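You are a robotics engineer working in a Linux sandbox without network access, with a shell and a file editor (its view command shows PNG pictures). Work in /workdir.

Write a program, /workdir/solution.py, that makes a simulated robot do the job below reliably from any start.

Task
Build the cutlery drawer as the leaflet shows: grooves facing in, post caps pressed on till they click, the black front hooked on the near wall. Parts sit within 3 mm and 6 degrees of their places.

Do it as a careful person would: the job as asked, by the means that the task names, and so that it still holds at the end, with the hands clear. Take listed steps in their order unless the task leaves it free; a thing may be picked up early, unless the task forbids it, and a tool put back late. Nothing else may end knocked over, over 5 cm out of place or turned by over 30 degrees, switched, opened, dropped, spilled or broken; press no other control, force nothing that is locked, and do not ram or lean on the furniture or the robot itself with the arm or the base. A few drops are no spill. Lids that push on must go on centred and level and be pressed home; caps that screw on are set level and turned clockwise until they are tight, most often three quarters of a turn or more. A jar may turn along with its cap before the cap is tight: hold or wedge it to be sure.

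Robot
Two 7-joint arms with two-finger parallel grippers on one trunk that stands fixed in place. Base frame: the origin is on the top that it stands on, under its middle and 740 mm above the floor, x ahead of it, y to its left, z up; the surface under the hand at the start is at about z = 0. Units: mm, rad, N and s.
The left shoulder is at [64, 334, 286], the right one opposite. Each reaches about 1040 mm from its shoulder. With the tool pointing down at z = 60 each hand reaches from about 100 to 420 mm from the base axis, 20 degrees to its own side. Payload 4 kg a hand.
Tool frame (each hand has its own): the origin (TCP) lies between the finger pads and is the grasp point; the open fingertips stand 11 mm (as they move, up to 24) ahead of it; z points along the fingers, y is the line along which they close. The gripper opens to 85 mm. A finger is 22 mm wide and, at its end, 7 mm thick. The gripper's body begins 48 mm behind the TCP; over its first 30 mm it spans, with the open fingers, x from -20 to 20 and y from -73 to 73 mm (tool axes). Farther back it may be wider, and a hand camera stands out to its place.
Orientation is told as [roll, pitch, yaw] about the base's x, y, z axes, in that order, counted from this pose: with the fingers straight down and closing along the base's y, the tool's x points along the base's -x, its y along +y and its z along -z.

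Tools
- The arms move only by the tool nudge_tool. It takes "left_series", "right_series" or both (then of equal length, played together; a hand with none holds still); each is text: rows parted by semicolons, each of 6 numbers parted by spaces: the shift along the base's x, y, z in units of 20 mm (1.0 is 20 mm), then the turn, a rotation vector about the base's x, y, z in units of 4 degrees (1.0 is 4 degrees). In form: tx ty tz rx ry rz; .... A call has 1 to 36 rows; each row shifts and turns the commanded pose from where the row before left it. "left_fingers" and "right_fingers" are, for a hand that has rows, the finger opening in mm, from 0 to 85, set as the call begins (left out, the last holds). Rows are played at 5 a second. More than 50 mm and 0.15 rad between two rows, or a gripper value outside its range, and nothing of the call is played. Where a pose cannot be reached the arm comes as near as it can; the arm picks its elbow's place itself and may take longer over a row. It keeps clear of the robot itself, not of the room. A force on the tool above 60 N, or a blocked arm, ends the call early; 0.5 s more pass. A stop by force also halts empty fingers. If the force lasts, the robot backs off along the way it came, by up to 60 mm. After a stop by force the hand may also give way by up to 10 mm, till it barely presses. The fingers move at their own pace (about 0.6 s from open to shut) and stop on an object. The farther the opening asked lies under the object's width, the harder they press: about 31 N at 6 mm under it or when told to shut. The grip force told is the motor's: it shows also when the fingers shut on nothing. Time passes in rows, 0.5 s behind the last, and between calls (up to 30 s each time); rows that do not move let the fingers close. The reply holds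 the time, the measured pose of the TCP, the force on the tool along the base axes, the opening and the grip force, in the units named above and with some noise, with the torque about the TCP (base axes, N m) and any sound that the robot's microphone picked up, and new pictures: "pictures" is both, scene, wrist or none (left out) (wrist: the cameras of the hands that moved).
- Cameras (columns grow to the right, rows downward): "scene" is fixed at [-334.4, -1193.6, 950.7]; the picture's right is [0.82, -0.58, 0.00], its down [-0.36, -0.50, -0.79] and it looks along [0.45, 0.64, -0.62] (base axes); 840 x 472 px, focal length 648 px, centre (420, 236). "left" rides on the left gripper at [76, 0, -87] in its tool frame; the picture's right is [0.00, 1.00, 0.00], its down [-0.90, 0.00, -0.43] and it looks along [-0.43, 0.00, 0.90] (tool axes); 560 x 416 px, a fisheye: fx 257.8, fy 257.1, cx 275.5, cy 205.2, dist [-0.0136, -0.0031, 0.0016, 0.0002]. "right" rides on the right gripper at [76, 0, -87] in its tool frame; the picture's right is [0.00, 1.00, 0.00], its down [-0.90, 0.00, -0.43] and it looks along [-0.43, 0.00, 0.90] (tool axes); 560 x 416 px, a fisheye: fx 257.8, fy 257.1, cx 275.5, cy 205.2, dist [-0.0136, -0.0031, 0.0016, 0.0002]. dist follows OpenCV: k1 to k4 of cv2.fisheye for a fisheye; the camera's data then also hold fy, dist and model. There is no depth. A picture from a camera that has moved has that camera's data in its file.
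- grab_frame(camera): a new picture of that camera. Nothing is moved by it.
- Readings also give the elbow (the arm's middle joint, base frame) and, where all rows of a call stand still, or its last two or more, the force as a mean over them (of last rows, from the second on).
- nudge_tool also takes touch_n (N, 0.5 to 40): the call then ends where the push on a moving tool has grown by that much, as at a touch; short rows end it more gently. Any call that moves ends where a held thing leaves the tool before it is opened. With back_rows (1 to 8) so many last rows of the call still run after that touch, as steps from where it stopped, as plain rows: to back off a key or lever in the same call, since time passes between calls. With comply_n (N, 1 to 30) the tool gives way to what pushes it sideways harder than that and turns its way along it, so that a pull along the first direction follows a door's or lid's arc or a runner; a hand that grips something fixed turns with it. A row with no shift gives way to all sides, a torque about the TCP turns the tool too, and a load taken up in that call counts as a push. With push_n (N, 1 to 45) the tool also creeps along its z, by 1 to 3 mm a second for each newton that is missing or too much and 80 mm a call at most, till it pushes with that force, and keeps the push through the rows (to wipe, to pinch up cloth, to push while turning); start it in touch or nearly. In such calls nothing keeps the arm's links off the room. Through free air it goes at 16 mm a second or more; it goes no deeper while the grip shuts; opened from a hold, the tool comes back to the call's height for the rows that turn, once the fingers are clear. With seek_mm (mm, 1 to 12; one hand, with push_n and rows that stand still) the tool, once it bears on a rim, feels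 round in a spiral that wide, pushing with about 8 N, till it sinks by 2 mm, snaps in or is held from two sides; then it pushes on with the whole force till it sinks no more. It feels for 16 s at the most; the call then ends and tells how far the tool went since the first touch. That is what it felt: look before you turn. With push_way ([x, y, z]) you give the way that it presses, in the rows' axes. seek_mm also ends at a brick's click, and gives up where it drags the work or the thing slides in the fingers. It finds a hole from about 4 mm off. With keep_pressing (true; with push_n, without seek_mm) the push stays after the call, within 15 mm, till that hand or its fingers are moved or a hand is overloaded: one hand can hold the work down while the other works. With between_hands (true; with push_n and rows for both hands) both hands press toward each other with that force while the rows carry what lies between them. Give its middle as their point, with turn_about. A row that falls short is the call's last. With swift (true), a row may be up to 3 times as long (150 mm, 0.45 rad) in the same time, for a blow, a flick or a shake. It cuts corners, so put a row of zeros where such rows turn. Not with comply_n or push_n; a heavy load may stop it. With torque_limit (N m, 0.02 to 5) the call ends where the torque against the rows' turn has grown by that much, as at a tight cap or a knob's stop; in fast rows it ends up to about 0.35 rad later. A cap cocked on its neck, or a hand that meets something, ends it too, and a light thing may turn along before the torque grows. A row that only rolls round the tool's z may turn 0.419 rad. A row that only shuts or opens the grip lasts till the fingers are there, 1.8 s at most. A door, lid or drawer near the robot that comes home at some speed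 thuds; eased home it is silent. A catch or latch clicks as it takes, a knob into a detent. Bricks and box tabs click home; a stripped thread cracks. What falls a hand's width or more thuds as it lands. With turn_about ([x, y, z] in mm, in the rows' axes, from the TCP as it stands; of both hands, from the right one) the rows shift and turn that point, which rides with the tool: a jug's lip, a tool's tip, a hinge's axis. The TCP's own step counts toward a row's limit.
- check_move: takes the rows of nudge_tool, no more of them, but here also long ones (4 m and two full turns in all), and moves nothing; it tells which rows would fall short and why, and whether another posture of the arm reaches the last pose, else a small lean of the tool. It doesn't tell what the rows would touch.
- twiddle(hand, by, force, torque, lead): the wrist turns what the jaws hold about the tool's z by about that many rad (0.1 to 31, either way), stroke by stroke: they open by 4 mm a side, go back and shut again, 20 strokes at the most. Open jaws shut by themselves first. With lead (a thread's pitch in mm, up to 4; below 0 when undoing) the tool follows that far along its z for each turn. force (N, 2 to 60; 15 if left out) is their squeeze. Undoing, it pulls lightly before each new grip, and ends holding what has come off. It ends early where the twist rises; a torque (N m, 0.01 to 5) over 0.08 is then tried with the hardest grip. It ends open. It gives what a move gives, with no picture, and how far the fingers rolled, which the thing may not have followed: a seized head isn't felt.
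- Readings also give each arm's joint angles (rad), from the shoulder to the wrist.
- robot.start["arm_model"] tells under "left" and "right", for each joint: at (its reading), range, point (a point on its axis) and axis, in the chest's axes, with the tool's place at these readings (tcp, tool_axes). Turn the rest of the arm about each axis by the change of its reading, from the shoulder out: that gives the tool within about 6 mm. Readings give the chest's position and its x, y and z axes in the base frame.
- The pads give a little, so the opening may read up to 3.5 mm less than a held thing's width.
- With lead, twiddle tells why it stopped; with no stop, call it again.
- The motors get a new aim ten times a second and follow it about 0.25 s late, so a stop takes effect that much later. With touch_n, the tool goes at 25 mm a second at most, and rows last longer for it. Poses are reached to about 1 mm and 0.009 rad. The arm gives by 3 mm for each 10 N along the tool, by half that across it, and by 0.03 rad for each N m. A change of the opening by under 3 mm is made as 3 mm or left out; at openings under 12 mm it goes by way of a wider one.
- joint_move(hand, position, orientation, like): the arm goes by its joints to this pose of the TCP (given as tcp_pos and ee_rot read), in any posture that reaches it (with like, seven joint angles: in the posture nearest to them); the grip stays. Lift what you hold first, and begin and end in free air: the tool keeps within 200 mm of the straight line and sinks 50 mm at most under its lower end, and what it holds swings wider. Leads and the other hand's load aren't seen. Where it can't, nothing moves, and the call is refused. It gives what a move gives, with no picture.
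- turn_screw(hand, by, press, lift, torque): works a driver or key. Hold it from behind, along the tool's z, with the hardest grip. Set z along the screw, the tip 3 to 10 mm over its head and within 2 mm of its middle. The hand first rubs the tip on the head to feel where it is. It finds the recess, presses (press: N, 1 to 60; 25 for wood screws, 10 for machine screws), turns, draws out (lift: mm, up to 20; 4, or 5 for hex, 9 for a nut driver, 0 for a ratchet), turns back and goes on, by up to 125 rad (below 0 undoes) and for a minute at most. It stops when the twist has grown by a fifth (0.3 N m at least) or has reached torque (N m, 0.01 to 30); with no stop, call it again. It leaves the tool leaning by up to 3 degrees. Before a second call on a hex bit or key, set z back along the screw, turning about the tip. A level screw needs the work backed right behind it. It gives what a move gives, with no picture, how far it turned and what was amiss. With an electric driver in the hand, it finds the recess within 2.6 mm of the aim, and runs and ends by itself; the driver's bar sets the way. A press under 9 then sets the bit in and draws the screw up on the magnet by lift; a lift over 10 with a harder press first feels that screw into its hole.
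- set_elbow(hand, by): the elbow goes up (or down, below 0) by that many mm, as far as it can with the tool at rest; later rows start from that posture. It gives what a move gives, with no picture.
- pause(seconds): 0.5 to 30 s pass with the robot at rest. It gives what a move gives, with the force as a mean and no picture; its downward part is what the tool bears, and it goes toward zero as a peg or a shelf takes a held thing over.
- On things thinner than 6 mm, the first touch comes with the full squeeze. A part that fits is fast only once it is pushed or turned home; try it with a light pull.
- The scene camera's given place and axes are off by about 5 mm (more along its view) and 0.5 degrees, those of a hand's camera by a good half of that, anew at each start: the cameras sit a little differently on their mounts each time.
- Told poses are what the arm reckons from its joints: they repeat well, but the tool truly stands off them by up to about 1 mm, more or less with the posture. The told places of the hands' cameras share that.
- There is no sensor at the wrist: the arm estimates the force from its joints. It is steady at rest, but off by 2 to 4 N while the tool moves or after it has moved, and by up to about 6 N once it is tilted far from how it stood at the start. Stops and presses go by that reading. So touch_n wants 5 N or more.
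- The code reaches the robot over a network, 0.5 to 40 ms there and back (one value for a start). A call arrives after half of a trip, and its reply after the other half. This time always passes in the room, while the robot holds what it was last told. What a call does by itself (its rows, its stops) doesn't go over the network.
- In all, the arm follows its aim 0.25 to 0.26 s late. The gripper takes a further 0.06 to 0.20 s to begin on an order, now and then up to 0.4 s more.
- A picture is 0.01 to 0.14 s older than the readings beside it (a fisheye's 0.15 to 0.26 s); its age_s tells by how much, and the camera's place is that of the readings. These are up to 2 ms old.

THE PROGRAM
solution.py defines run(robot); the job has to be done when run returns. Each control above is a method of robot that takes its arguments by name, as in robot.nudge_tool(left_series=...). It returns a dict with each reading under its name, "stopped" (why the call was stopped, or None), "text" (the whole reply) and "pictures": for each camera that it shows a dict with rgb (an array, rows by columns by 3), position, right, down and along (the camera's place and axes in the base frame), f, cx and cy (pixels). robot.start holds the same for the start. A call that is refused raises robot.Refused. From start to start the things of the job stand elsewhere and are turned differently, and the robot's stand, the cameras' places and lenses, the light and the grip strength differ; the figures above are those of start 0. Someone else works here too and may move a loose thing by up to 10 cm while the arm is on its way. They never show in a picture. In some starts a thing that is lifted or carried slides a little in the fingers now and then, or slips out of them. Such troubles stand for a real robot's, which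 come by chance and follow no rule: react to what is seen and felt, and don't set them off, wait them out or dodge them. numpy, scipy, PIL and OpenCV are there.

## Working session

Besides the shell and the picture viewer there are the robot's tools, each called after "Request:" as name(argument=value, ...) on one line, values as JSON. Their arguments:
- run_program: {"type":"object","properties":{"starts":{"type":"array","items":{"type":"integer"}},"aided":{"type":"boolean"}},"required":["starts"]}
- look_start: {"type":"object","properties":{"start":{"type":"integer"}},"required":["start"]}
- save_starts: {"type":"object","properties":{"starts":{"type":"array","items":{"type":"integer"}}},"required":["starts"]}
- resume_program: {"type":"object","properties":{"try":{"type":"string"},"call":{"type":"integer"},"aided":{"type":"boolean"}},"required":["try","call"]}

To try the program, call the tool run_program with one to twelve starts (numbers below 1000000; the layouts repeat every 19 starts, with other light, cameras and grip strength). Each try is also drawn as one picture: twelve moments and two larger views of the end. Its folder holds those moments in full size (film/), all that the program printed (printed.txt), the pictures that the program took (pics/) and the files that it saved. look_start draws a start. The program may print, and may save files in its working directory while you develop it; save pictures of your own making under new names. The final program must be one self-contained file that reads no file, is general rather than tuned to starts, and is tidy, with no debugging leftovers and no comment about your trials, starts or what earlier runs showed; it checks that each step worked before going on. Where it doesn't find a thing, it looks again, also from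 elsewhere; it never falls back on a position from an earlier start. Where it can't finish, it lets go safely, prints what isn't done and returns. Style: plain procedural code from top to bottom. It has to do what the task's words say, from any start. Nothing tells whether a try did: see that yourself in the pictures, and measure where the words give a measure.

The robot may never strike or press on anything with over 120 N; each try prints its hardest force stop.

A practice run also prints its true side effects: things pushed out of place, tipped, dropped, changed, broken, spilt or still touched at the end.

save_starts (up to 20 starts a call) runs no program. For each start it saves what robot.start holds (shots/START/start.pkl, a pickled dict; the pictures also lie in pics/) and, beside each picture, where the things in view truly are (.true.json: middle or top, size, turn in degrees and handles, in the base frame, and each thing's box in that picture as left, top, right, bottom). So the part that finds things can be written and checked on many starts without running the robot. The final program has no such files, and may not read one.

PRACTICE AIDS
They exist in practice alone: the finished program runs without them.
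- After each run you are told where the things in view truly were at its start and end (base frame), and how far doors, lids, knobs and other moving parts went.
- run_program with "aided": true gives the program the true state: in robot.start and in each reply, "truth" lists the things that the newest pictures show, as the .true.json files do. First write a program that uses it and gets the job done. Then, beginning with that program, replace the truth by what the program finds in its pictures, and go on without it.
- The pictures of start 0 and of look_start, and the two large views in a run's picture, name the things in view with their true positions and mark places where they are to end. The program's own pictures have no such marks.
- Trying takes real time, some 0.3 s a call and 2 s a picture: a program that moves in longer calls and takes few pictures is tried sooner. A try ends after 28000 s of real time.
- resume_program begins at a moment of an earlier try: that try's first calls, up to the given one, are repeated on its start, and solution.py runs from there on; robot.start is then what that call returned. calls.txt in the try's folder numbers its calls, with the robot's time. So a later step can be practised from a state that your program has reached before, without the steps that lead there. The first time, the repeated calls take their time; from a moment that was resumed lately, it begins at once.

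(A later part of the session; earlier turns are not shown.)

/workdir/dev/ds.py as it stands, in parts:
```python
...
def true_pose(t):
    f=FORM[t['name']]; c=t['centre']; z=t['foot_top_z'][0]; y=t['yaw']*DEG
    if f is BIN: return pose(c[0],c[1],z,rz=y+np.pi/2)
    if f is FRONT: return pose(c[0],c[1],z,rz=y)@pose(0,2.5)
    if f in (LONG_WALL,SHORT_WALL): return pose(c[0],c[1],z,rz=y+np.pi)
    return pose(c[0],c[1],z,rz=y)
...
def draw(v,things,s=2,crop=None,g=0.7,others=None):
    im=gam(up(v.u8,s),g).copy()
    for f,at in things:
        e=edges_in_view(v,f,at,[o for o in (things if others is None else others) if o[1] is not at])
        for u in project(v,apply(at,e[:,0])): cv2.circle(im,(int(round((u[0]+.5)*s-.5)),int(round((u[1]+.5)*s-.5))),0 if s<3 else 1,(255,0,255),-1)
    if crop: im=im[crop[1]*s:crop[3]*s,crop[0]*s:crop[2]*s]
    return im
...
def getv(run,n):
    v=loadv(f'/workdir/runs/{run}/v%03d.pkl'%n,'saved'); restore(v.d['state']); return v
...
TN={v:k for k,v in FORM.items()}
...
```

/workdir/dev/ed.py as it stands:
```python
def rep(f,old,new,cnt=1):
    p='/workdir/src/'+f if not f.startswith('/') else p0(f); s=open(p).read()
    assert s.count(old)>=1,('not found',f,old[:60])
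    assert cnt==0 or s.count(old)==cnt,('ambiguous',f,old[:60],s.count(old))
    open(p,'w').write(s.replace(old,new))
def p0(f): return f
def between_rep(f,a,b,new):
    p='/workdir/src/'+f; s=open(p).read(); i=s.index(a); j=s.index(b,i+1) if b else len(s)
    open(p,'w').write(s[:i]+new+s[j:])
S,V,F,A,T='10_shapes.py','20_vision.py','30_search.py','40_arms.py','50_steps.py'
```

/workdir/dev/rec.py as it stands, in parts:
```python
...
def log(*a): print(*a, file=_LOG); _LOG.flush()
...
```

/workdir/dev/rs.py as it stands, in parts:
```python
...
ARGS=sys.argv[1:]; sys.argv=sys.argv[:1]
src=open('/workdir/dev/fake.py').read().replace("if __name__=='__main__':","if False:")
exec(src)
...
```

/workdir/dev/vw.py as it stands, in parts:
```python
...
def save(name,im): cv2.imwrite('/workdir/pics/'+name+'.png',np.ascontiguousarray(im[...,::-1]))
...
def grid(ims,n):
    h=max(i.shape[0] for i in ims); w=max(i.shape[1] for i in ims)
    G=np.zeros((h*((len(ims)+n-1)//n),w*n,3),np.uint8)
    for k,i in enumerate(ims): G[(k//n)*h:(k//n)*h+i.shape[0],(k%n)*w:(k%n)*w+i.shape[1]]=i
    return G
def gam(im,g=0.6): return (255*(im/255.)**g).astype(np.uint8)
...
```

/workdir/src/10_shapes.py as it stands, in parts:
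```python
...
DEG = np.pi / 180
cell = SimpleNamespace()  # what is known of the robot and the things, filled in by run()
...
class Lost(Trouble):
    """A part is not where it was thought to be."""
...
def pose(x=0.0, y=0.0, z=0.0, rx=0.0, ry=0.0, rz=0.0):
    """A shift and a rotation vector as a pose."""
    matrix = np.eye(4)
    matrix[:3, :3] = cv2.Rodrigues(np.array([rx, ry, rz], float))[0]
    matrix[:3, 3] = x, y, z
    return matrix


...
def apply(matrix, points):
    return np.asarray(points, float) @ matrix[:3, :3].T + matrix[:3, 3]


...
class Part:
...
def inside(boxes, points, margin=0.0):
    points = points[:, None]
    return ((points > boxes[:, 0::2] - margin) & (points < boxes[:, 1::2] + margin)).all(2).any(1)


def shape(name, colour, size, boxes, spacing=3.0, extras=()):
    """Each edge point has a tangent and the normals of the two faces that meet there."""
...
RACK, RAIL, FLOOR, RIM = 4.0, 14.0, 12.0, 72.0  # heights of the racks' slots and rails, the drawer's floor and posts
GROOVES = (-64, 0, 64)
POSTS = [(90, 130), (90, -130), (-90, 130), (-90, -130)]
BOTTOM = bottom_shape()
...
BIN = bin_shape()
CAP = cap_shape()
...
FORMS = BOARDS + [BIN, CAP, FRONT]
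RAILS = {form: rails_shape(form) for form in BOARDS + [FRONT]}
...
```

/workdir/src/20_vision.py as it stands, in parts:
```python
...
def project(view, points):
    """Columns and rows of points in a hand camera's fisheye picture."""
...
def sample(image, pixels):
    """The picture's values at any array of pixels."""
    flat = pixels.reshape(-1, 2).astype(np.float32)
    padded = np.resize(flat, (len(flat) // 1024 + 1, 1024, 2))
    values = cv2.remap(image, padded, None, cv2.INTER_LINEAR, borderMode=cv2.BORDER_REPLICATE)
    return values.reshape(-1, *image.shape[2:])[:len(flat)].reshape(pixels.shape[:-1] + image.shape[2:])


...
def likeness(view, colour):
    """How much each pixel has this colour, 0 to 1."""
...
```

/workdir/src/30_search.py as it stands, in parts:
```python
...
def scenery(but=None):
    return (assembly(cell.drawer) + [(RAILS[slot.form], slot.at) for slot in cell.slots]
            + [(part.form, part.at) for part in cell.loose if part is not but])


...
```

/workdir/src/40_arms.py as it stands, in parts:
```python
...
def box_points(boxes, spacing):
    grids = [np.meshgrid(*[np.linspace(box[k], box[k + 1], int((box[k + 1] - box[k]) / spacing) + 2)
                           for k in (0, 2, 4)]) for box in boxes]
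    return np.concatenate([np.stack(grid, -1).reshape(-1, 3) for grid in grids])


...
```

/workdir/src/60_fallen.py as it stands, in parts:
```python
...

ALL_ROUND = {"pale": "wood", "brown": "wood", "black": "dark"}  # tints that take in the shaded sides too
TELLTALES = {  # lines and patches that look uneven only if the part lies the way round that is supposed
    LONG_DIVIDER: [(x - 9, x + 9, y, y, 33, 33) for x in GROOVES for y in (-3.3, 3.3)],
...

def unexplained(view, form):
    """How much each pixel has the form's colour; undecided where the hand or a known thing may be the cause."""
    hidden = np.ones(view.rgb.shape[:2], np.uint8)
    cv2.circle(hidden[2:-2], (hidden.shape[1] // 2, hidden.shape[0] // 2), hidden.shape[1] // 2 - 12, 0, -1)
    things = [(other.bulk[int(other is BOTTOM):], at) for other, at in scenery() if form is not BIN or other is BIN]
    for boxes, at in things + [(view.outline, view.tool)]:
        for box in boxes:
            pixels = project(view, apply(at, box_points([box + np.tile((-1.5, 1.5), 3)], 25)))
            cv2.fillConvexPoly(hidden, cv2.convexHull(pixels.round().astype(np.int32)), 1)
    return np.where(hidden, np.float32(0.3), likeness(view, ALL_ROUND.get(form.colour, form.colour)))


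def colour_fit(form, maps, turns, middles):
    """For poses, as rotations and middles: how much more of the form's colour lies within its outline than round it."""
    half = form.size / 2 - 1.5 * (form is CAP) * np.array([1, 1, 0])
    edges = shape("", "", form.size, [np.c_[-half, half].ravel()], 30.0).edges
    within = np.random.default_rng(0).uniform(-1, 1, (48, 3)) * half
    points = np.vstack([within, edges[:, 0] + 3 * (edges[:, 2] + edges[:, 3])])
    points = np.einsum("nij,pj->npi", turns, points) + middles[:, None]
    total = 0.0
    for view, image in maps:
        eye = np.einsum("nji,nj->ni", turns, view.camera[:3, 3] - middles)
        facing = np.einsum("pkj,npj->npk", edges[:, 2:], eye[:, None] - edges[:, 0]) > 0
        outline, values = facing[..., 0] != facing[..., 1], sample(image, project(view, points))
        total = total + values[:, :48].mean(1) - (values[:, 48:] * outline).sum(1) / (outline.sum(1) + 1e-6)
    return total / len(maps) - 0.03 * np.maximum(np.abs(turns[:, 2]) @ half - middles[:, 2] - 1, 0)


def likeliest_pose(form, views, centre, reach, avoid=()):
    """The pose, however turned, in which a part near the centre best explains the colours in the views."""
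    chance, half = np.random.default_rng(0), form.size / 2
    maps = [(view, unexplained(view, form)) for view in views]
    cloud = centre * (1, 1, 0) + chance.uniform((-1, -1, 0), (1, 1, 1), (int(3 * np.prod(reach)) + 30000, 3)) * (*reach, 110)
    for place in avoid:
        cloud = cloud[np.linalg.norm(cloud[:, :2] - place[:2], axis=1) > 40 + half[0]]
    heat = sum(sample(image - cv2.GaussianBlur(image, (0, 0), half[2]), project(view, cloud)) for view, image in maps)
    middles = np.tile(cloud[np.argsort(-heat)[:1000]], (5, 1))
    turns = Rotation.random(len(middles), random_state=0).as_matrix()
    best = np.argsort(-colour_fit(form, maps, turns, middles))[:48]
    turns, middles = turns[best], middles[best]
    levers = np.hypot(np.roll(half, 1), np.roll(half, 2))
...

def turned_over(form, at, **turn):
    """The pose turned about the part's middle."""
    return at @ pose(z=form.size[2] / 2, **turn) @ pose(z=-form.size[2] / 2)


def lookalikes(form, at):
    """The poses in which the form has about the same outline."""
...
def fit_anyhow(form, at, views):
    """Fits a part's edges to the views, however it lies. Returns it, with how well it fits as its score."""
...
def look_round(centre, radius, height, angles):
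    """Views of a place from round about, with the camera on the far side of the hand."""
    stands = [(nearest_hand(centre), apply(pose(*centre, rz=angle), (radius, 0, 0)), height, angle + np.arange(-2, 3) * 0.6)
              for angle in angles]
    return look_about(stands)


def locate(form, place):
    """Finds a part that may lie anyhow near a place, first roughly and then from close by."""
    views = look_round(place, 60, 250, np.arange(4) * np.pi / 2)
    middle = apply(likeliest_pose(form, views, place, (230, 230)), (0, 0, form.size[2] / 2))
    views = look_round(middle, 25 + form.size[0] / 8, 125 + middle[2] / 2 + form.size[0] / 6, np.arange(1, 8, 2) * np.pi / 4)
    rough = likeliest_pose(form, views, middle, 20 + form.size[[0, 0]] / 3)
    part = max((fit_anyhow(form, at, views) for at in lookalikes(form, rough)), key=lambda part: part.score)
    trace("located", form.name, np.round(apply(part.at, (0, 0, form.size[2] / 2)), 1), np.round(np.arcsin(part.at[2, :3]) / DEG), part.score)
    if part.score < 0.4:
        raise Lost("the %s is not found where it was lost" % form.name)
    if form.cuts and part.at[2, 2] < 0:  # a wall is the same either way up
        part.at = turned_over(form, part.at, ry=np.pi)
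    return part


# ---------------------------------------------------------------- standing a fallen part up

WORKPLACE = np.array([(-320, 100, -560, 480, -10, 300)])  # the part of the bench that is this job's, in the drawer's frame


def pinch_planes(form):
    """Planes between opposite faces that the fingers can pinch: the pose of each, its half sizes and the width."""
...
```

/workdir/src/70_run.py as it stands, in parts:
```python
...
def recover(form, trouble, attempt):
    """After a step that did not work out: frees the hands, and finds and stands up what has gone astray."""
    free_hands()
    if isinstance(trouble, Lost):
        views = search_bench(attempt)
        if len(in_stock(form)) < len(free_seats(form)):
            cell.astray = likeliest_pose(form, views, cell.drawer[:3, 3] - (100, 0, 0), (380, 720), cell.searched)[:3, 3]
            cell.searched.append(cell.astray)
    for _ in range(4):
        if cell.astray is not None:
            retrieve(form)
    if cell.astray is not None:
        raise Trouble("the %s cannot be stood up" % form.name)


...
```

View /workdir/runs/017_start52/film.png

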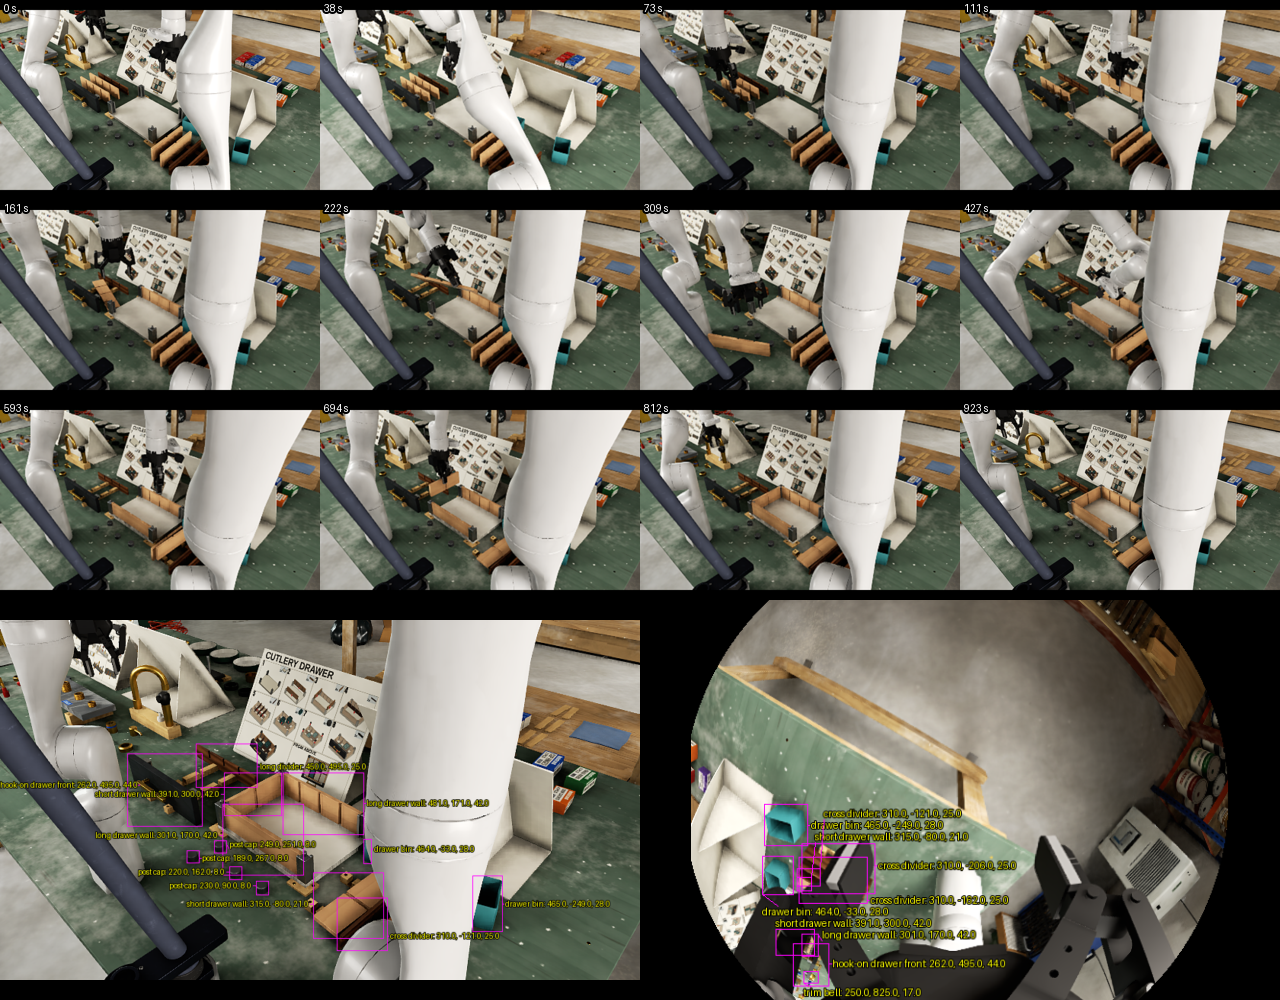

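```bash
cd /workdir && grep -E "view|located" runs/017_start53/log.txt | sed -n '16,44p' | cut -c1-90 | tr '\n' ';'; cat > /tmp/t2.py <<'EOF'
exec(open('/workdir/dev/ds.py').read())
import sys
run=sys.argv[1]; ns=list(map(int,sys.argv[2:]))
V=[getv(run,n) for n in ns]
save('t',grid([gam(v.u8,0.8) for v in V],4 if len(V)>6 else 2))
EOF
cat dev/vw.py | head -30
```

```text
  view 16 look_round ;  view 17 look_round ;  view 18 look_round ;  view 19 look_round ;  view 20 look_round ;  view 21 look_round ;  view 22 look_round ;  view 23 look_round ;# located long wall [265.1 101.5  36.9] [ -7. -54.  35.] 0.61;  view 24 look_round ;  view 25 look_round ;  view 26 look_round ;  view 27 look_round ;  view 28 look_round ;  view 29 look_round ;  view 30 look_round ;  view 31 look_round ;# located long wall [262.6 107.5  20.2] [ -6. -83.   4.] 0.87;  view 32 look_round ;  view 33 look_round ;  view 34 look_round ;  view 35 look_round ;  view 36 look_round ;  view 37 look_round ;  view 38 look_round ;  view 39 look_round ;# located long wall [262.8 107.6  19.3] [ -7. -83.   1.] 0.86;  view 40 look_round ;  view 41 look_round ;import sys,pickle,cv2,numpy as np,glob,os
def load(f): return pickle.load(open(f,'rb'))
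def rays(pic,uv):
    uv=np.asarray(uv,float)
    x=(uv[...,0]-pic['cx'])/pic['f']; y=(uv[...,1]-pic['cy'])/pic.get('fy',pic['f'])
    if 'dist' in pic:
        k=pic['dist']; td=np.hypot(x,y); t=td.copy()
        for _ in range(8): t=td/(1+k[0]*t**2+k[1]*t**4+k[2]*t**6+k[3]*t**8)
        s=np.sin(t)/np.maximum(td,1e-9); d=np.stack([x*s,y*s,np.cos(t)],-1)
    else: d=np.stack([x,y,np.ones_like(x)],-1)
    return d@np.array([pic['right'],pic['down'],pic['along']])
def proj(pic,P):
    c=(np.asarray(P,float)-pic['position'])@np.array([pic['right'],pic['down'],pic['along']]).T
    if 'dist' in pic:
        k=pic['dist']; r=np.hypot(c[...,0],c[...,1]); t=np.arctan2(r,c[...,2])
        s=t*(1+k[0]*t**2+k[1]*t**4+k[2]*t**6+k[3]*t**8)/np.maximum(r,1e-9)
        return np.stack([c[...,0]*s*pic['f']+pic['cx'],c[...,1]*s*pic['fy']+pic['cy']],-1)
    return np.stack([c[...,0]/c[...,2]*pic['f']+pic['cx'],c[...,1]/c[...,2]*pic['f']+pic['cy']],-1)
def plane(pic,o,eu,ev,w,h,res):
    u,v=np.meshgrid(np.arange(int(w/res))*res,np.arange(int(h/res))*res)
    P=np.array(o,float)+u[...,None]*np.array(eu,float)+v[...,None]*np.array(ev,float)
    m=proj(pic,P).astype(np.float32)
    return cv2.remap(np.ascontiguousarray(pic['rgb']),m[...,0],m[...,1],cv2.INTER_CUBIC)
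def save(name,im): cv2.imwrite('/workdir/pics/'+name+'.png',np.ascontiguousarray(im[...,::-1]))
def up(im,s): return cv2.resize(im,None,fx=s,fy=s,interpolation=cv2.INTER_CUBIC)
def grid(ims,n):
    h=max(i.shape[0] for i in ims); w=max(i.shape[1] for i in ims)
    G=np.zeros((h*((len(ims)+n-1)//n),w*n,3),np.uint8)
    for k,i in enumerate(ims): G[(k//n)*h:(k//n)*h+i.shape[0],(k%n)*w:(k%n)*w+i.shape[1]]=i
    return G
```

```bash
cd /workdir && python /tmp/t2.py 017_start53 20 21 22 23 28 29
```

```text
(no output)
```

View /workdir/pics/t.png

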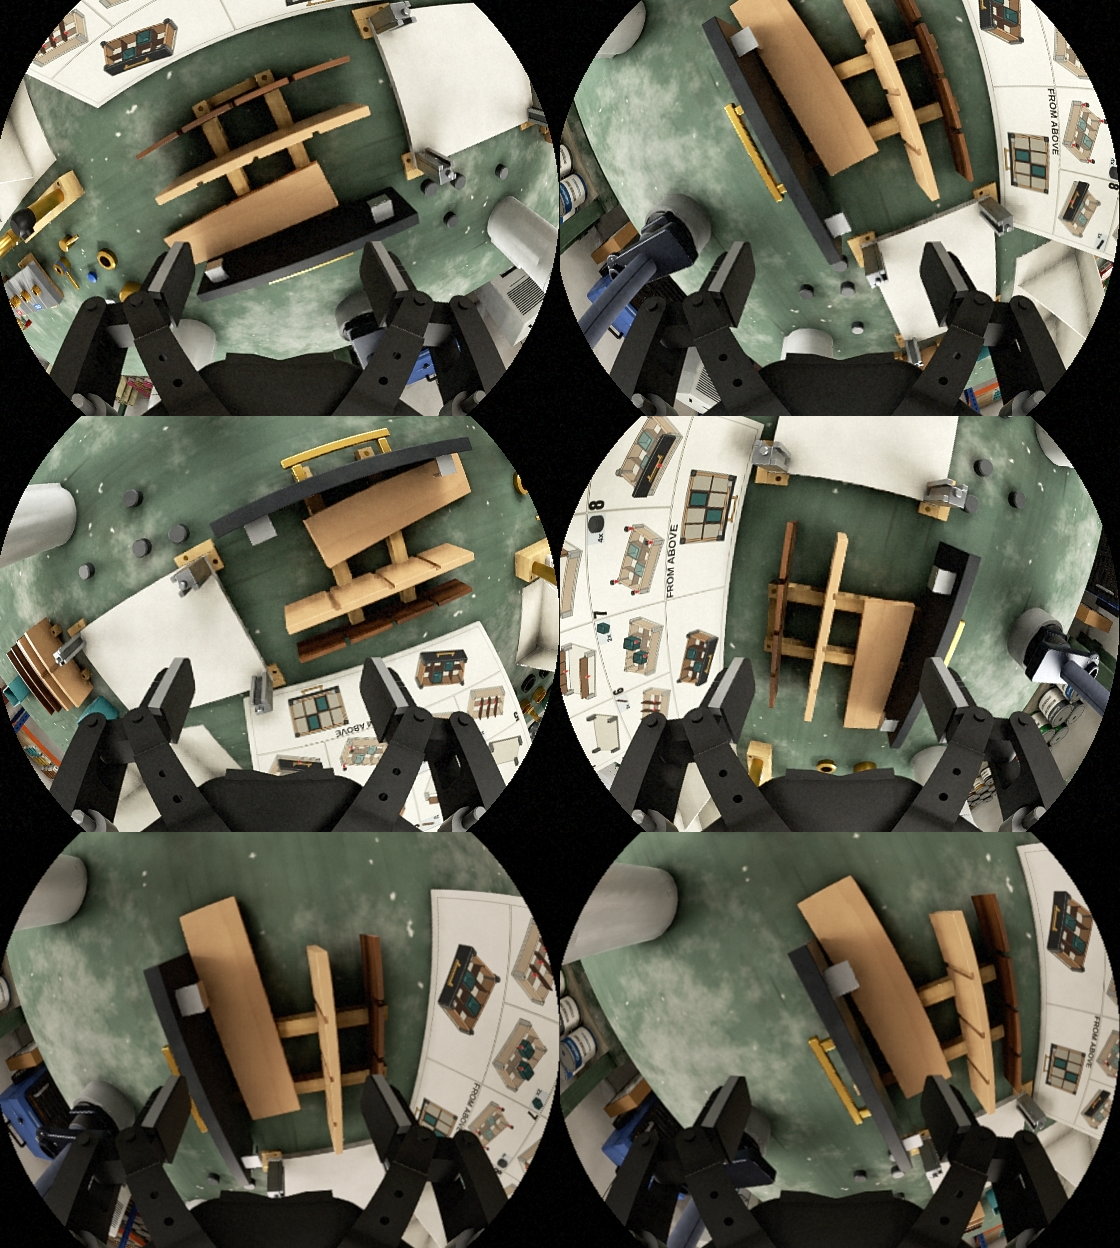

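```bash
cd /workdir && for d in runs/016_start* runs/017_start*; do f=$(ls $d/v[0-9]*.pkl | head -1); l=$(ls $d/v[0-9]*.pkl | tail -1); echo $d $(ls $d/v[0-9]*.pkl | wc -l) $(stat -c %y $f | cut -c12-19) $(stat -c %y $l | cut -c12-19) $(tail -1 $d/log.txt | cut -c1-8) $(grep ===== $d/log.txt | tail -1); done; ls runs/017_start52 | grep -v '^v0\|^v1' | tr '\n' ' '; head -c 600 runs/017_start52/calls.txt
```

```text
runs/016_start40 63 17:36:20 17:59:43 732.5 ===== 14 front 684.2 cpu 36
runs/016_start41 59 17:37:04 17:59:39 723.3 ===== 14 front 680.1 cpu 36
runs/016_start42 91 17:37:02 18:20:37 1287.1 ===== 14 front 1224.2 cpu 70
runs/016_start43 61 17:37:07 18:02:52 790.5 ===== 14 front 739.4 cpu 39
runs/016_start44 112 17:37:02 18:05:40 901.4 ===== 4 long divider 461.3 cpu 21
runs/016_start45 74 17:35:39 17:57:26 700.6 ===== 9 bin 492.6 cpu 26
runs/016_start46 59 17:35:36 17:59:01 718.9 ===== 14 front 676.9 cpu 43
runs/016_start47 50 17:35:39 17:54:57 535.6 ===== 4 long divider 253.2 cpu 21
runs/016_start48 62 17:35:39 18:00:26 749.2 ===== 14 front 701.6 cpu 45
runs/016_start49 82 17:36:15 18:06:47 973.7 ===== 14 front 929.5 cpu 58
runs/016_start50 59 17:36:21 17:58:58 701.9 ===== 14 front 656.6 cpu 43
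runs/016_start51 62 17:36:17 17:59:13 734.0 ===== 14 front 688.3 cpu 45
runs/017_start52 112 19:09:53 19:37:09 922.8 ===== 3 short wall 716.6 cpu 59
runs/017_start53 103 19:09:52 19:26:58 606.4 ===== 0 long wall 85.2 cpu 19
calls.txt film film.png log.txt pics printed.txt s00.pkl s01.pkl s02.pkl s03.pkl solution.py 1 1.1 s nudge_tool
2 2.0 s nudge_tool
3 4.3 s nudge_tool
4 6.4 s nudge_tool
5 8.5 s nudge_tool
6 9.2 s nudge_tool
7 11.6 s nudge_tool
8 13.7 s nudge_tool
9 15.8 s nudge_tool
10 16.5 s nudge_tool
11 20.0 s nudge_tool
12 21.3 s nudge_tool
13 22.0 s nudge_tool
14 24.4 s nudge_tool
15 25.8 s nudge_tool
16 27.8 s nudge_tool
17 29.7 s nudge_tool
18 30.4 s nudge_tool
19 32.3 s nudge_tool
20 34.0 s nudge_tool
21 34.7 s nudge_tool
22 36.6 s nudge_tool
23 38.5 s nudge_tool
24 39.2 s nudge_tool
25 41.3 s set_elbow
26 43.9 s nudge_tool
27 46.8 s nudge_tool
28 48.8 s nudge_tool
29 50.7 s nudge_tool
30 51.4
```

```bash
cd /workdir && python - <<'EOF'
exec(open('dev/ed.py').read())
R='60_fallen.py'
between_rep(R,"ALL_ROUND =","TELLTALES =",'''ALL_ROUND = {"pale": "wood", "brown": "wood", "black": "dark"}  # tints that take in the shaded sides too
''')
between_rep(R,"def unexplained(view","def turned_over(",'''def unexplained(view, form):
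    """How much each pixel has the form's colour, and whether it counts: not where the hand or a known thing may be the cause."""
    clear = np.zeros(view.rgb.shape[:2], np.uint8)
    cv2.circle(clear[2:-2], (clear.shape[1] // 2, clear.shape[0] // 2), clear.shape[1] // 2 - 12, 1, -1)
    things = [(other.bulk[int(other is BOTTOM):], at) for other, at in scenery() if form is not BIN or other is BIN]
    for boxes, at in things + [(view.outline, view.tool)]:
        for box in boxes:
            pixels = project(view, apply(at, box_points([box + np.tile((-1.5, 1.5), 3)], 25)))
            cv2.fillConvexPoly(clear, cv2.convexHull(pixels.round().astype(np.int32)), 0)
    return np.dstack([likeness(view, ALL_ROUND.get(form.colour, form.colour)) * clear, clear])


def colour_fit(form, maps, turns, middles):
    """For poses, as rotations and middles: how much more of the form's colour lies within its outline than round it."""
    half = form.size / 2 - 1.5 * (form is CAP) * np.array([1, 1, 0])
    edges = shape("", "", form.size, [np.c_[-half, half].ravel()], 30.0).edges
    within = np.random.default_rng(0).uniform(-1, 1, (48, 3)) * half
    points = np.vstack([within, edges[:, 0] + 3 * (edges[:, 2] + edges[:, 3])])
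    points = np.einsum("nij,pj->npi", turns, points) + middles[:, None]
    inner, outer = np.array([0.3, 1]) * 6 * len(maps), np.array([0.3, 1]) * 2 * len(maps)
    for view, image in maps:
        eye = np.einsum("nji,nj->ni", turns, view.camera[:3, 3] - middles)
        facing = np.einsum("pkj,npj->npk", edges[:, 2:], eye[:, None] - edges[:, 0]) > 0
        values = sample(image, project(view, points))
        inner = inner + values[:, :48].sum(1)
        outer = outer + (values[:, 48:] * (facing[..., :1] != facing[..., 1:])).sum(1)
    sunk = np.maximum(np.abs(turns[:, 2]) @ half - middles[:, 2] - 1, 0)
    return inner[:, 0] / inner[:, 1] - outer[:, 0] / outer[:, 1] - 0.03 * sunk


def hot_spots(form, maps, centre, reach, avoid):
    """Points over the workplace near a centre that have the form's colour in all views, unlike their surroundings."""
    count = int(3 * np.prod(reach)) + 30000
    cloud = centre * (1, 1, 0) + np.random.default_rng(0).uniform((-1, -1, 0), (1, 1, 1), (count, 3)) * (*reach, 110)
    cloud = cloud[inside(WORKPLACE, apply(np.linalg.inv(cell.drawer), cloud), 20)]
    for place in avoid:
        cloud = cloud[np.linalg.norm(cloud[:, :2] - place[:2], axis=1) > 40 + form.size[0] / 2]
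    heat = np.zeros(len(cloud))
    for view, image in maps:
        colour = image[..., 0] + 0.3 * (1 - image[..., 1])
        heat += sample(colour - cv2.GaussianBlur(colour, (0, 0), form.size[2] / 2), project(view, cloud))
    return cloud[np.argsort(-heat)[:1000]]


def likely_poses(form, views, centre, reach, avoid=()):
    """The poses, however turned, in which a part near the centre best explains the colours in the views."""
    chance, half = np.random.default_rng(0), form.size / 2
    maps = [(view, unexplained(view, form)) for view in views]
    middles = np.tile(hot_spots(form, maps, centre, reach, avoid), (5, 1))
    turns = Rotation.random(len(middles), random_state=0).as_matrix()
    best = np.argsort(-colour_fit(form, maps, turns, middles))[:48]
    turns, middles = turns[best], middles[best]
    levers = np.hypot(np.roll(half, 1), np.roll(half, 2))
    for step, size in enumerate(np.geomspace(min(14, half[0] / 2), 0.4, 24)):
        moves = chance.normal(0, size, (len(middles), 30, 6)) * (chance.random((len(middles), 30, 6)) < 0.5)
        moves[:, 0] = 0
        twists = Rotation.from_rotvec((moves[..., 3:] / levers).reshape(-1, 3)).as_matrix()
        tried = turns[:, None] @ twists.reshape(-1, 30, 3, 3)
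        places = middles[:, None] + np.einsum("nij,nkj->nki", turns, moves[..., :3])
        scores = colour_fit(form, maps, tried.reshape(-1, 3, 3), places.reshape(-1, 3)).reshape(-1, 30)
        kept = np.argsort(-scores.max(1))[:max(6, 48 - 4 * step)]
        turns, middles = (values[kept, scores[kept].argmax(1)] for values in (tried, places))
    poses = np.tile(np.eye(4), (len(turns), 1, 1))
    poses[:, :3, :3], poses[:, :3, 3] = turns, middles
    trace("colour", np.round(np.sort(scores.max(1))[::-1][:6], 2), np.round(middles[0]), np.round(np.arcsin(turns[0][2]) / DEG))
    return [Part(form, at @ pose(z=-half[2]), score) for at, score in zip(poses, scores[kept].max(1))]


def middle_of(part):
    return apply(part.at, (0, 0, part.form.size[2] / 2))


''')
rep(R,"WORKPLACE = np.array([(-320, 100, -560, 480, -10, 300)])  # the part of the bench that is this job's, in the drawer's frame\n\n\n","")
rep(S,"GROOVES = (-64, 0, 64)\n","WORKPLACE = np.array([(-320, 100, -560, 480, -10, 300)])  # this job's part of the bench, in the drawer's frame\nGROOVES = (-64, 0, 64)\n")
between_rep(R,"def locate(form","# ---------------------------------------------------------------- standing",'''def pin_down(form, views, middle):
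    """The part that lies anyhow near a point, fitted to close views by its colour and then by its edges."""
    def best_of(poses):
        return max((fit_anyhow(form, at, views) for at in poses), key=lambda part: part.score)

    rough = likely_poses(form, views, middle, 20 + form.size[[0, 0]] / 3)
    part = best_of([find.at for find in rough if find.score > rough[0].score - 0.1])
    if form in RAILS:  # colours tell least how a board is rolled about its long edges
        part = best_of([part.at @ pose(z=edge, rx=roll * DEG) @ pose(z=-edge)
                        for edge in (0, form.size[2]) for roll in range(-30, 31, 10)])
    part = best_of(lookalikes(form, part.at))
    trace("located", form.name, np.round(middle_of(part), 1), np.round(np.arcsin(part.at[2, :3]) / DEG), part.score, rough[0].score)
    return part


def locate(form, place):
    """Finds a part that may lie anyhow near a place, first roughly and then from close by."""
    views = look_round(place, 60, 250, np.arange(4) * np.pi / 2)
    middle = middle_of(likely_poses(form, views, place, (230, 230))[0])
    views = look_round(middle, 25 + form.size[0] / 8, 125 + middle[2] / 2 + form.size[0] / 6, np.arange(1, 8, 2) * np.pi / 4)
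    part = pin_down(form, views, middle)
    if part.score < 0.4:
        raise Lost("the %s is not found where it was lost" % form.name)
    if form.cuts and part.at[2, 2] < 0:  # a wall is the same either way up
        part.at = turned_over(form, part.at, ry=np.pi)
    return part


''')
rep('70_run.py',"likeliest_pose(form, views, cell.drawer[:3, 3] - (100, 0, 0), (380, 720), cell.searched)[:3, 3]","middle_of(likely_poses(form, views, cell.drawer[:3, 3] - (100, 0, 0), (250, 600), cell.searched)[0])")
EOF
cat > dev/lo.py <<'EOF'
# offline: the locate calls of runs
exec(open('/workdir/dev/ds.py').read())
import re
VERB=os.environ.get('V')
_t=trace
LINES=[]
def trace(*a):
    if a[0] in('colour','located') or VERB: LINES.append(' '.join(str(round(float(x),2) if isinstance(x,(float,np.floating)) else x) for x in a))
def groups(run):
    form=None; cur=[]; out=[]; far=None; place=None
    for l in open(f'/workdir/runs/{run}/log.txt'):
        if l.startswith('====='): form=[f for f in FORMS if ' '+f.name+' ' in l][0]; cur=[]; far=None
        m=re.match(r'\s+view (\d+) look_round',l)
        if m: cur.append(int(m[1]))
        if l.startswith('# colour') and cur:
            if far is None: far=cur
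            else: out.append((form,far,cur)); far=None
            cur=[]
    return out
def short(s): return re.sub(r'\s+',' ',s).replace('[ ','[').replace('. ',' ').replace('.]',']')
def check(run,k,form,far,near,show=False):
    t0=time.process_time(); LINES.clear()
    V=[getv(run,n) for n in far]; place=np.mean([v.camera[:3,3] for v in V],0)*(1,1,0)
    m=middle_of(likely_poses(form,V,place,(230,230))[0])
    V=[getv(run,n) for n in near]; m2=np.mean([v.camera[:3,3] for v in V],0)*(1,1,0)
    part=pin_down(form,V,m if np.linalg.norm((m-m2)[:2])<90 else m2)
    T=[t for v in V for t in v.d['truth'] or [] if t['name']==TN[form]]
    c=middle_of(part); t=min(T,key=lambda t:np.linalg.norm(t['centre']-c)) if T else None
    P=apply(part.at,form.edges[:,0] if form is CAP else box_points(form.bulk,300))
    if VERB: print('\n'.join(map(short,LINES)))
    print(short('%s:%d %s far %s %.2f| %s %s s%.2f c%s z%s | true d%s tilt %s z%s cpu %.0f'%(run[4:],k,form.name,np.round(m-c),float(LINES[0].split('[')[1].split()[0]),np.round(c),np.round(np.arcsin(part.at[2,:3])/DEG),part.score,LINES[-1].split()[-1],np.round([P[:,2].min(),P[:,2].max()]),t and np.round(c-t['centre'],1),t and t['tilt'],t and t['foot_top_z'],time.process_time()-t0)),flush=True)
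    if show: save('t',grid([draw(v,[(form,part.at)],1,others=scenery()+[(form,part.at)]) if show==1 else draw(v,[(form,part.at)],3,crop=cropof(v,c),others=scenery()) for v in V],2))
def cropof(v,c):
    u=np.clip(project(v,c[None])[0],(90,70),(470,346)).astype(int); return u[0]-90,u[1]-70,u[0]+90,u[1]+70
if __name__=='__main__':
    for a in sys.argv[1:]:
        run,_,ks=a.partition(':'); G=groups(run)
        for k in (map(int,ks.split(',')) if ks else range(len(G))): check(run,k,*G[k],show=int(os.environ.get('SHOW',0)))
EOF
(OMP_NUM_THREADS=1 python dev/lo.py 017_start52 > /tmp/a.txt 2>&1 & OMP_NUM_THREADS=1 python dev/lo.py 017_start53:0,1,2,3,4,5,7 > /tmp/b.txt 2>&1; wait); cat /tmp/a.txt /tmp/b.txt
```

```text
start52:0 long wall far [-22 -63 67] 0.49| [348 388 14] [7 -83 2] s0.72 c0.55 z[-7 35] | true d[-17.2 -51 -6 ] tilt 92 z[0.0, 40.0] cpu 4
start52:1 long wall far [1 -0 -0] 0.60| [128 155 30] [-0 0 90] s1.01 c0.56 z[0 61] | true d[-0.8 1.3 0.4] tilt 180 z[0.0, 60.0] cpu 4
start52:2 short wall far [21 -279 -0] 0.26| [465 525 35] [-3 13 77] s0.69 c0.33 z[0 70] | true d[154.8 554.5 1.2] tilt 0 z[4.0, 64.0] cpu 3
start52:3 short wall far [-18 2 -34] 0.28| [482 458 66] [-30 5 59] s0.60 c0.27 z[-1 134] | true d[172.1 488.2 32.2] tilt 0 z[4.0, 64.0] cpu 3
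start52:4 short wall far [6 -3 -12] 0.33| [459 525 45] [3 14 76] s0.63 c0.31 z[10 79] | true d[149.4 554.8 10.6] tilt 0 z[4.0, 64.0] cpu 3
start52:5 short wall far [-24 53 -50] 0.31| [487 471 85] [70 -15 13] s0.66 c0.32 z[-0 171] | true d[177.1 501.4 51.4] tilt 0 z[4.0, 64.0] cpu 3
Traceback (most recent call last):
  File "/workdir/dev/lo.py", line 38, in <module>
    for k in (map(int,ks.split(',')) if ks else range(len(G))): check(run,k,*G[k],show=int(os.environ.get('SHOW',0)))
                                                                ~~~~~^^^^^^^^^^^^^^^^^^^^^^^^^^^^^^^^^^^^^^^^^^^^^^^^
  File "/workdir/dev/lo.py", line 26, in check
    part=pin_down(form,V,m if np.linalg.norm((m-m2)[:2])<90 else m2)
  File "/workdir/src/60_fallen.py", line 141, in pin_down
    rough = likely_poses(form, views, middle, 20 + form.size[[0, 0]] / 3)
  File "/workdir/src/60_fallen.py", line 78, in likely_poses
    trace("colour", np.round(np.sort(scores.max(1))[::-1][:6], 2), np.round(middles[0]), np.round(np.arcsin(turns[0][2]) / DEG))
                                                                            ~~~~~~~^^^
IndexError: index 0 is out of bounds for axis 0 with size 0
start53:0 long wall far [53 -147 105] 0.45| [262 107 19] [-6 -84 1] s0.90 c0.66 z[0 38] | true d[-1 -0.5 0 ] tilt 89 z[0.0, 39.0] cpu 3
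start53:1 long wall far [2 -1 9] 0.70| [263 108 20] [-7 -83 1] s0.95 c0.73 z[-0 39] | true d[-0.3 0.7 0.7] tilt 89 z[0.0, 39.0] cpu 4
start53:2 long wall far [2 -0 7] 0.70| [263 108 19] [-7 -83 1] s0.86 c0.7 z[-0 39] | true d[-0.2 0.7 0.2] tilt 89 z[0.0, 39.0] cpu 3
start53:3 long wall far [1 -0 5] 0.70| [263 108 20] [-7 -83 0] s0.87 c0.71 z[0 39] | true d[-0.5 0.7 0.7] tilt 89 z[0.0, 39.0] cpu 3
start53:4 long wall far [1 -0 7] 0.70| [263 108 20] [-7 -83 0] s0.87 c0.7 z[0 39] | true d[-0.3 0.7 0.7] tilt 89 z[0.0, 39.0] cpu 3
start53:5 long wall far [1 -0 8] 0.70| [263 108 20] [-7 -83 0] s0.87 c0.71 z[1 39] | true d[-0.3 0.7 0.6] tilt 89 z[0.0, 39.0] cpu 3
start53:7 long wall far [1 0 8] 0.70| [263 108 20] [-7 -83 1] s0.86 c0.71 z[1 39] | true d[-0.3 0.8 0.8] tilt 89 z[0.0, 39.0] cpu 3
```

```bash
cd /workdir && SHOW=1 OMP_NUM_THREADS=1 python dev/lo.py 017_start52:0
```

```text
start52:0 long wall far [-22 -63 67] 0.49| [348 388 14] [7 -83 2] s0.72 c0.55 z[-7 35] | true d[-17.2 -51 -6 ] tilt 92 z[0.0, 40.0] cpu 3
```

View /workdir/pics/t.png

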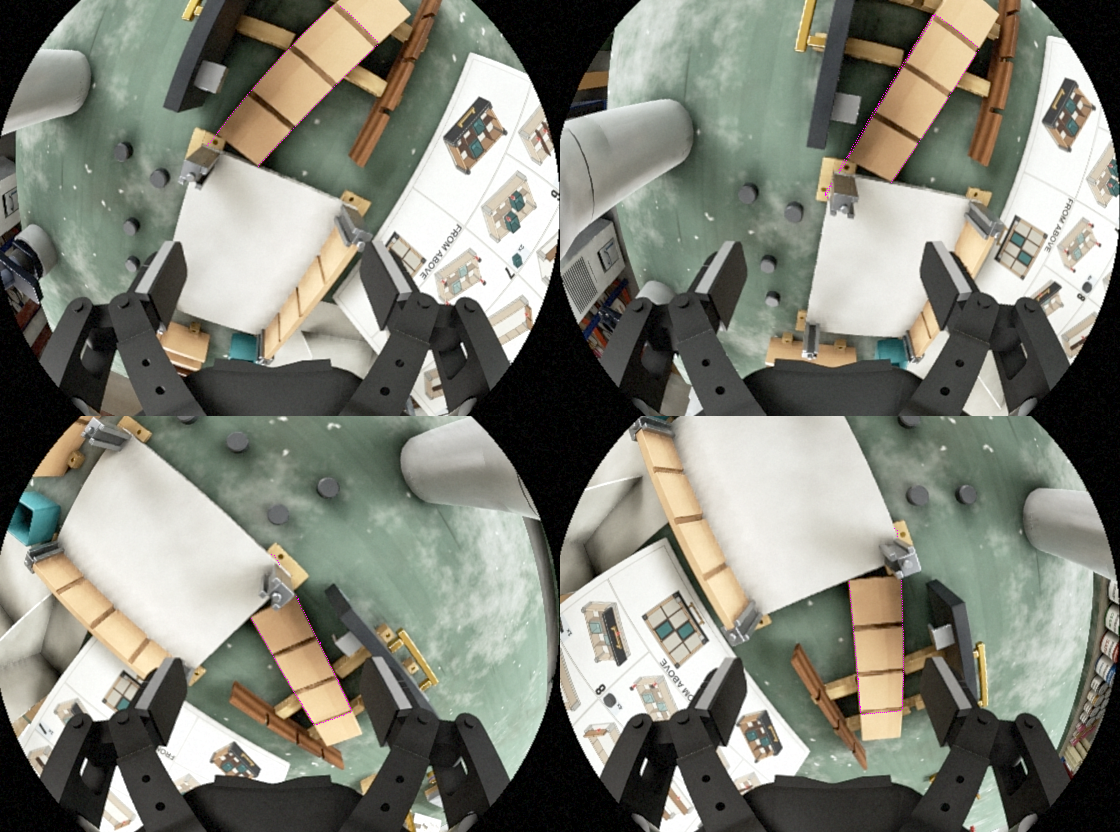

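```bash
cd /workdir && cat > /tmp/t3.py <<'EOF'
import sys; sys.argv=['x']
exec(open('/workdir/dev/lo.py').read())
run='017_start52'; form,far,near=groups(run)[0]
V=[getv(run,n) for n in near]
R=likely_poses(form,V,np.array([330,340,0.]),20+form.size[[0,0]]/3)
for r in R: print(np.round(middle_of(r)),round(r.score,2),np.round(np.arcsin(r.at[2,:3])/DEG))
maps=[(v,unexplained(v,form)) for v in V]
at=R[0].at
for s in range(-70,71,10):
    a=at@pose(s); print(s,np.round(middle_of(Part(form,a))),np.round(colour_fit(form,maps,a[None,:3,:3],middle_of(Part(form,a))[None]),2))
save('t',grid([(np.dstack([m[...,0],m[...,0],np.maximum(m[...,0],0.6*(1-m[...,1]))])*255).astype(np.uint8) for v,m in maps],2))
EOF
OMP_NUM_THREADS=1 python /tmp/t3.py
```

```text
[363. 437.  24.] 0.65 [ -7. -76.  12.]
[348. 390.  23.] 0.58 [  5. -75. -14.]
[357. 416.  17.] 0.57 [ -0.  75. -15.]
[350. 396.  28.] 0.55 [ -0. -80.  10.]
[342. 385.  48.] 0.51 [ 12. -49. -39.]
[325. 380.  47.] 0.5 [ -8. -12.  75.]
-70 [383. 503.  33.] [0.36]
-60 [380. 494.  31.] [0.35]
-50 [377. 484.  30.] [0.34]
-40 [375. 475.  29.] [0.37]
-30 [372. 465.  28.] [0.4]
-20 [369. 456.  27.] [0.41]
-10 [366. 446.  26.] [0.49]
0 [363. 437.  24.] [0.65]
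10 [360. 427.  23.] [0.53]
20 [357. 418.  22.] [0.45]
30 [354. 408.  21.] [0.4]
40 [351. 399.  20.] [0.34]
50 [349. 389.  19.] [0.33]
60 [346. 380.  17.] [0.24]
70 [343. 370.  16.] [0.22]
```

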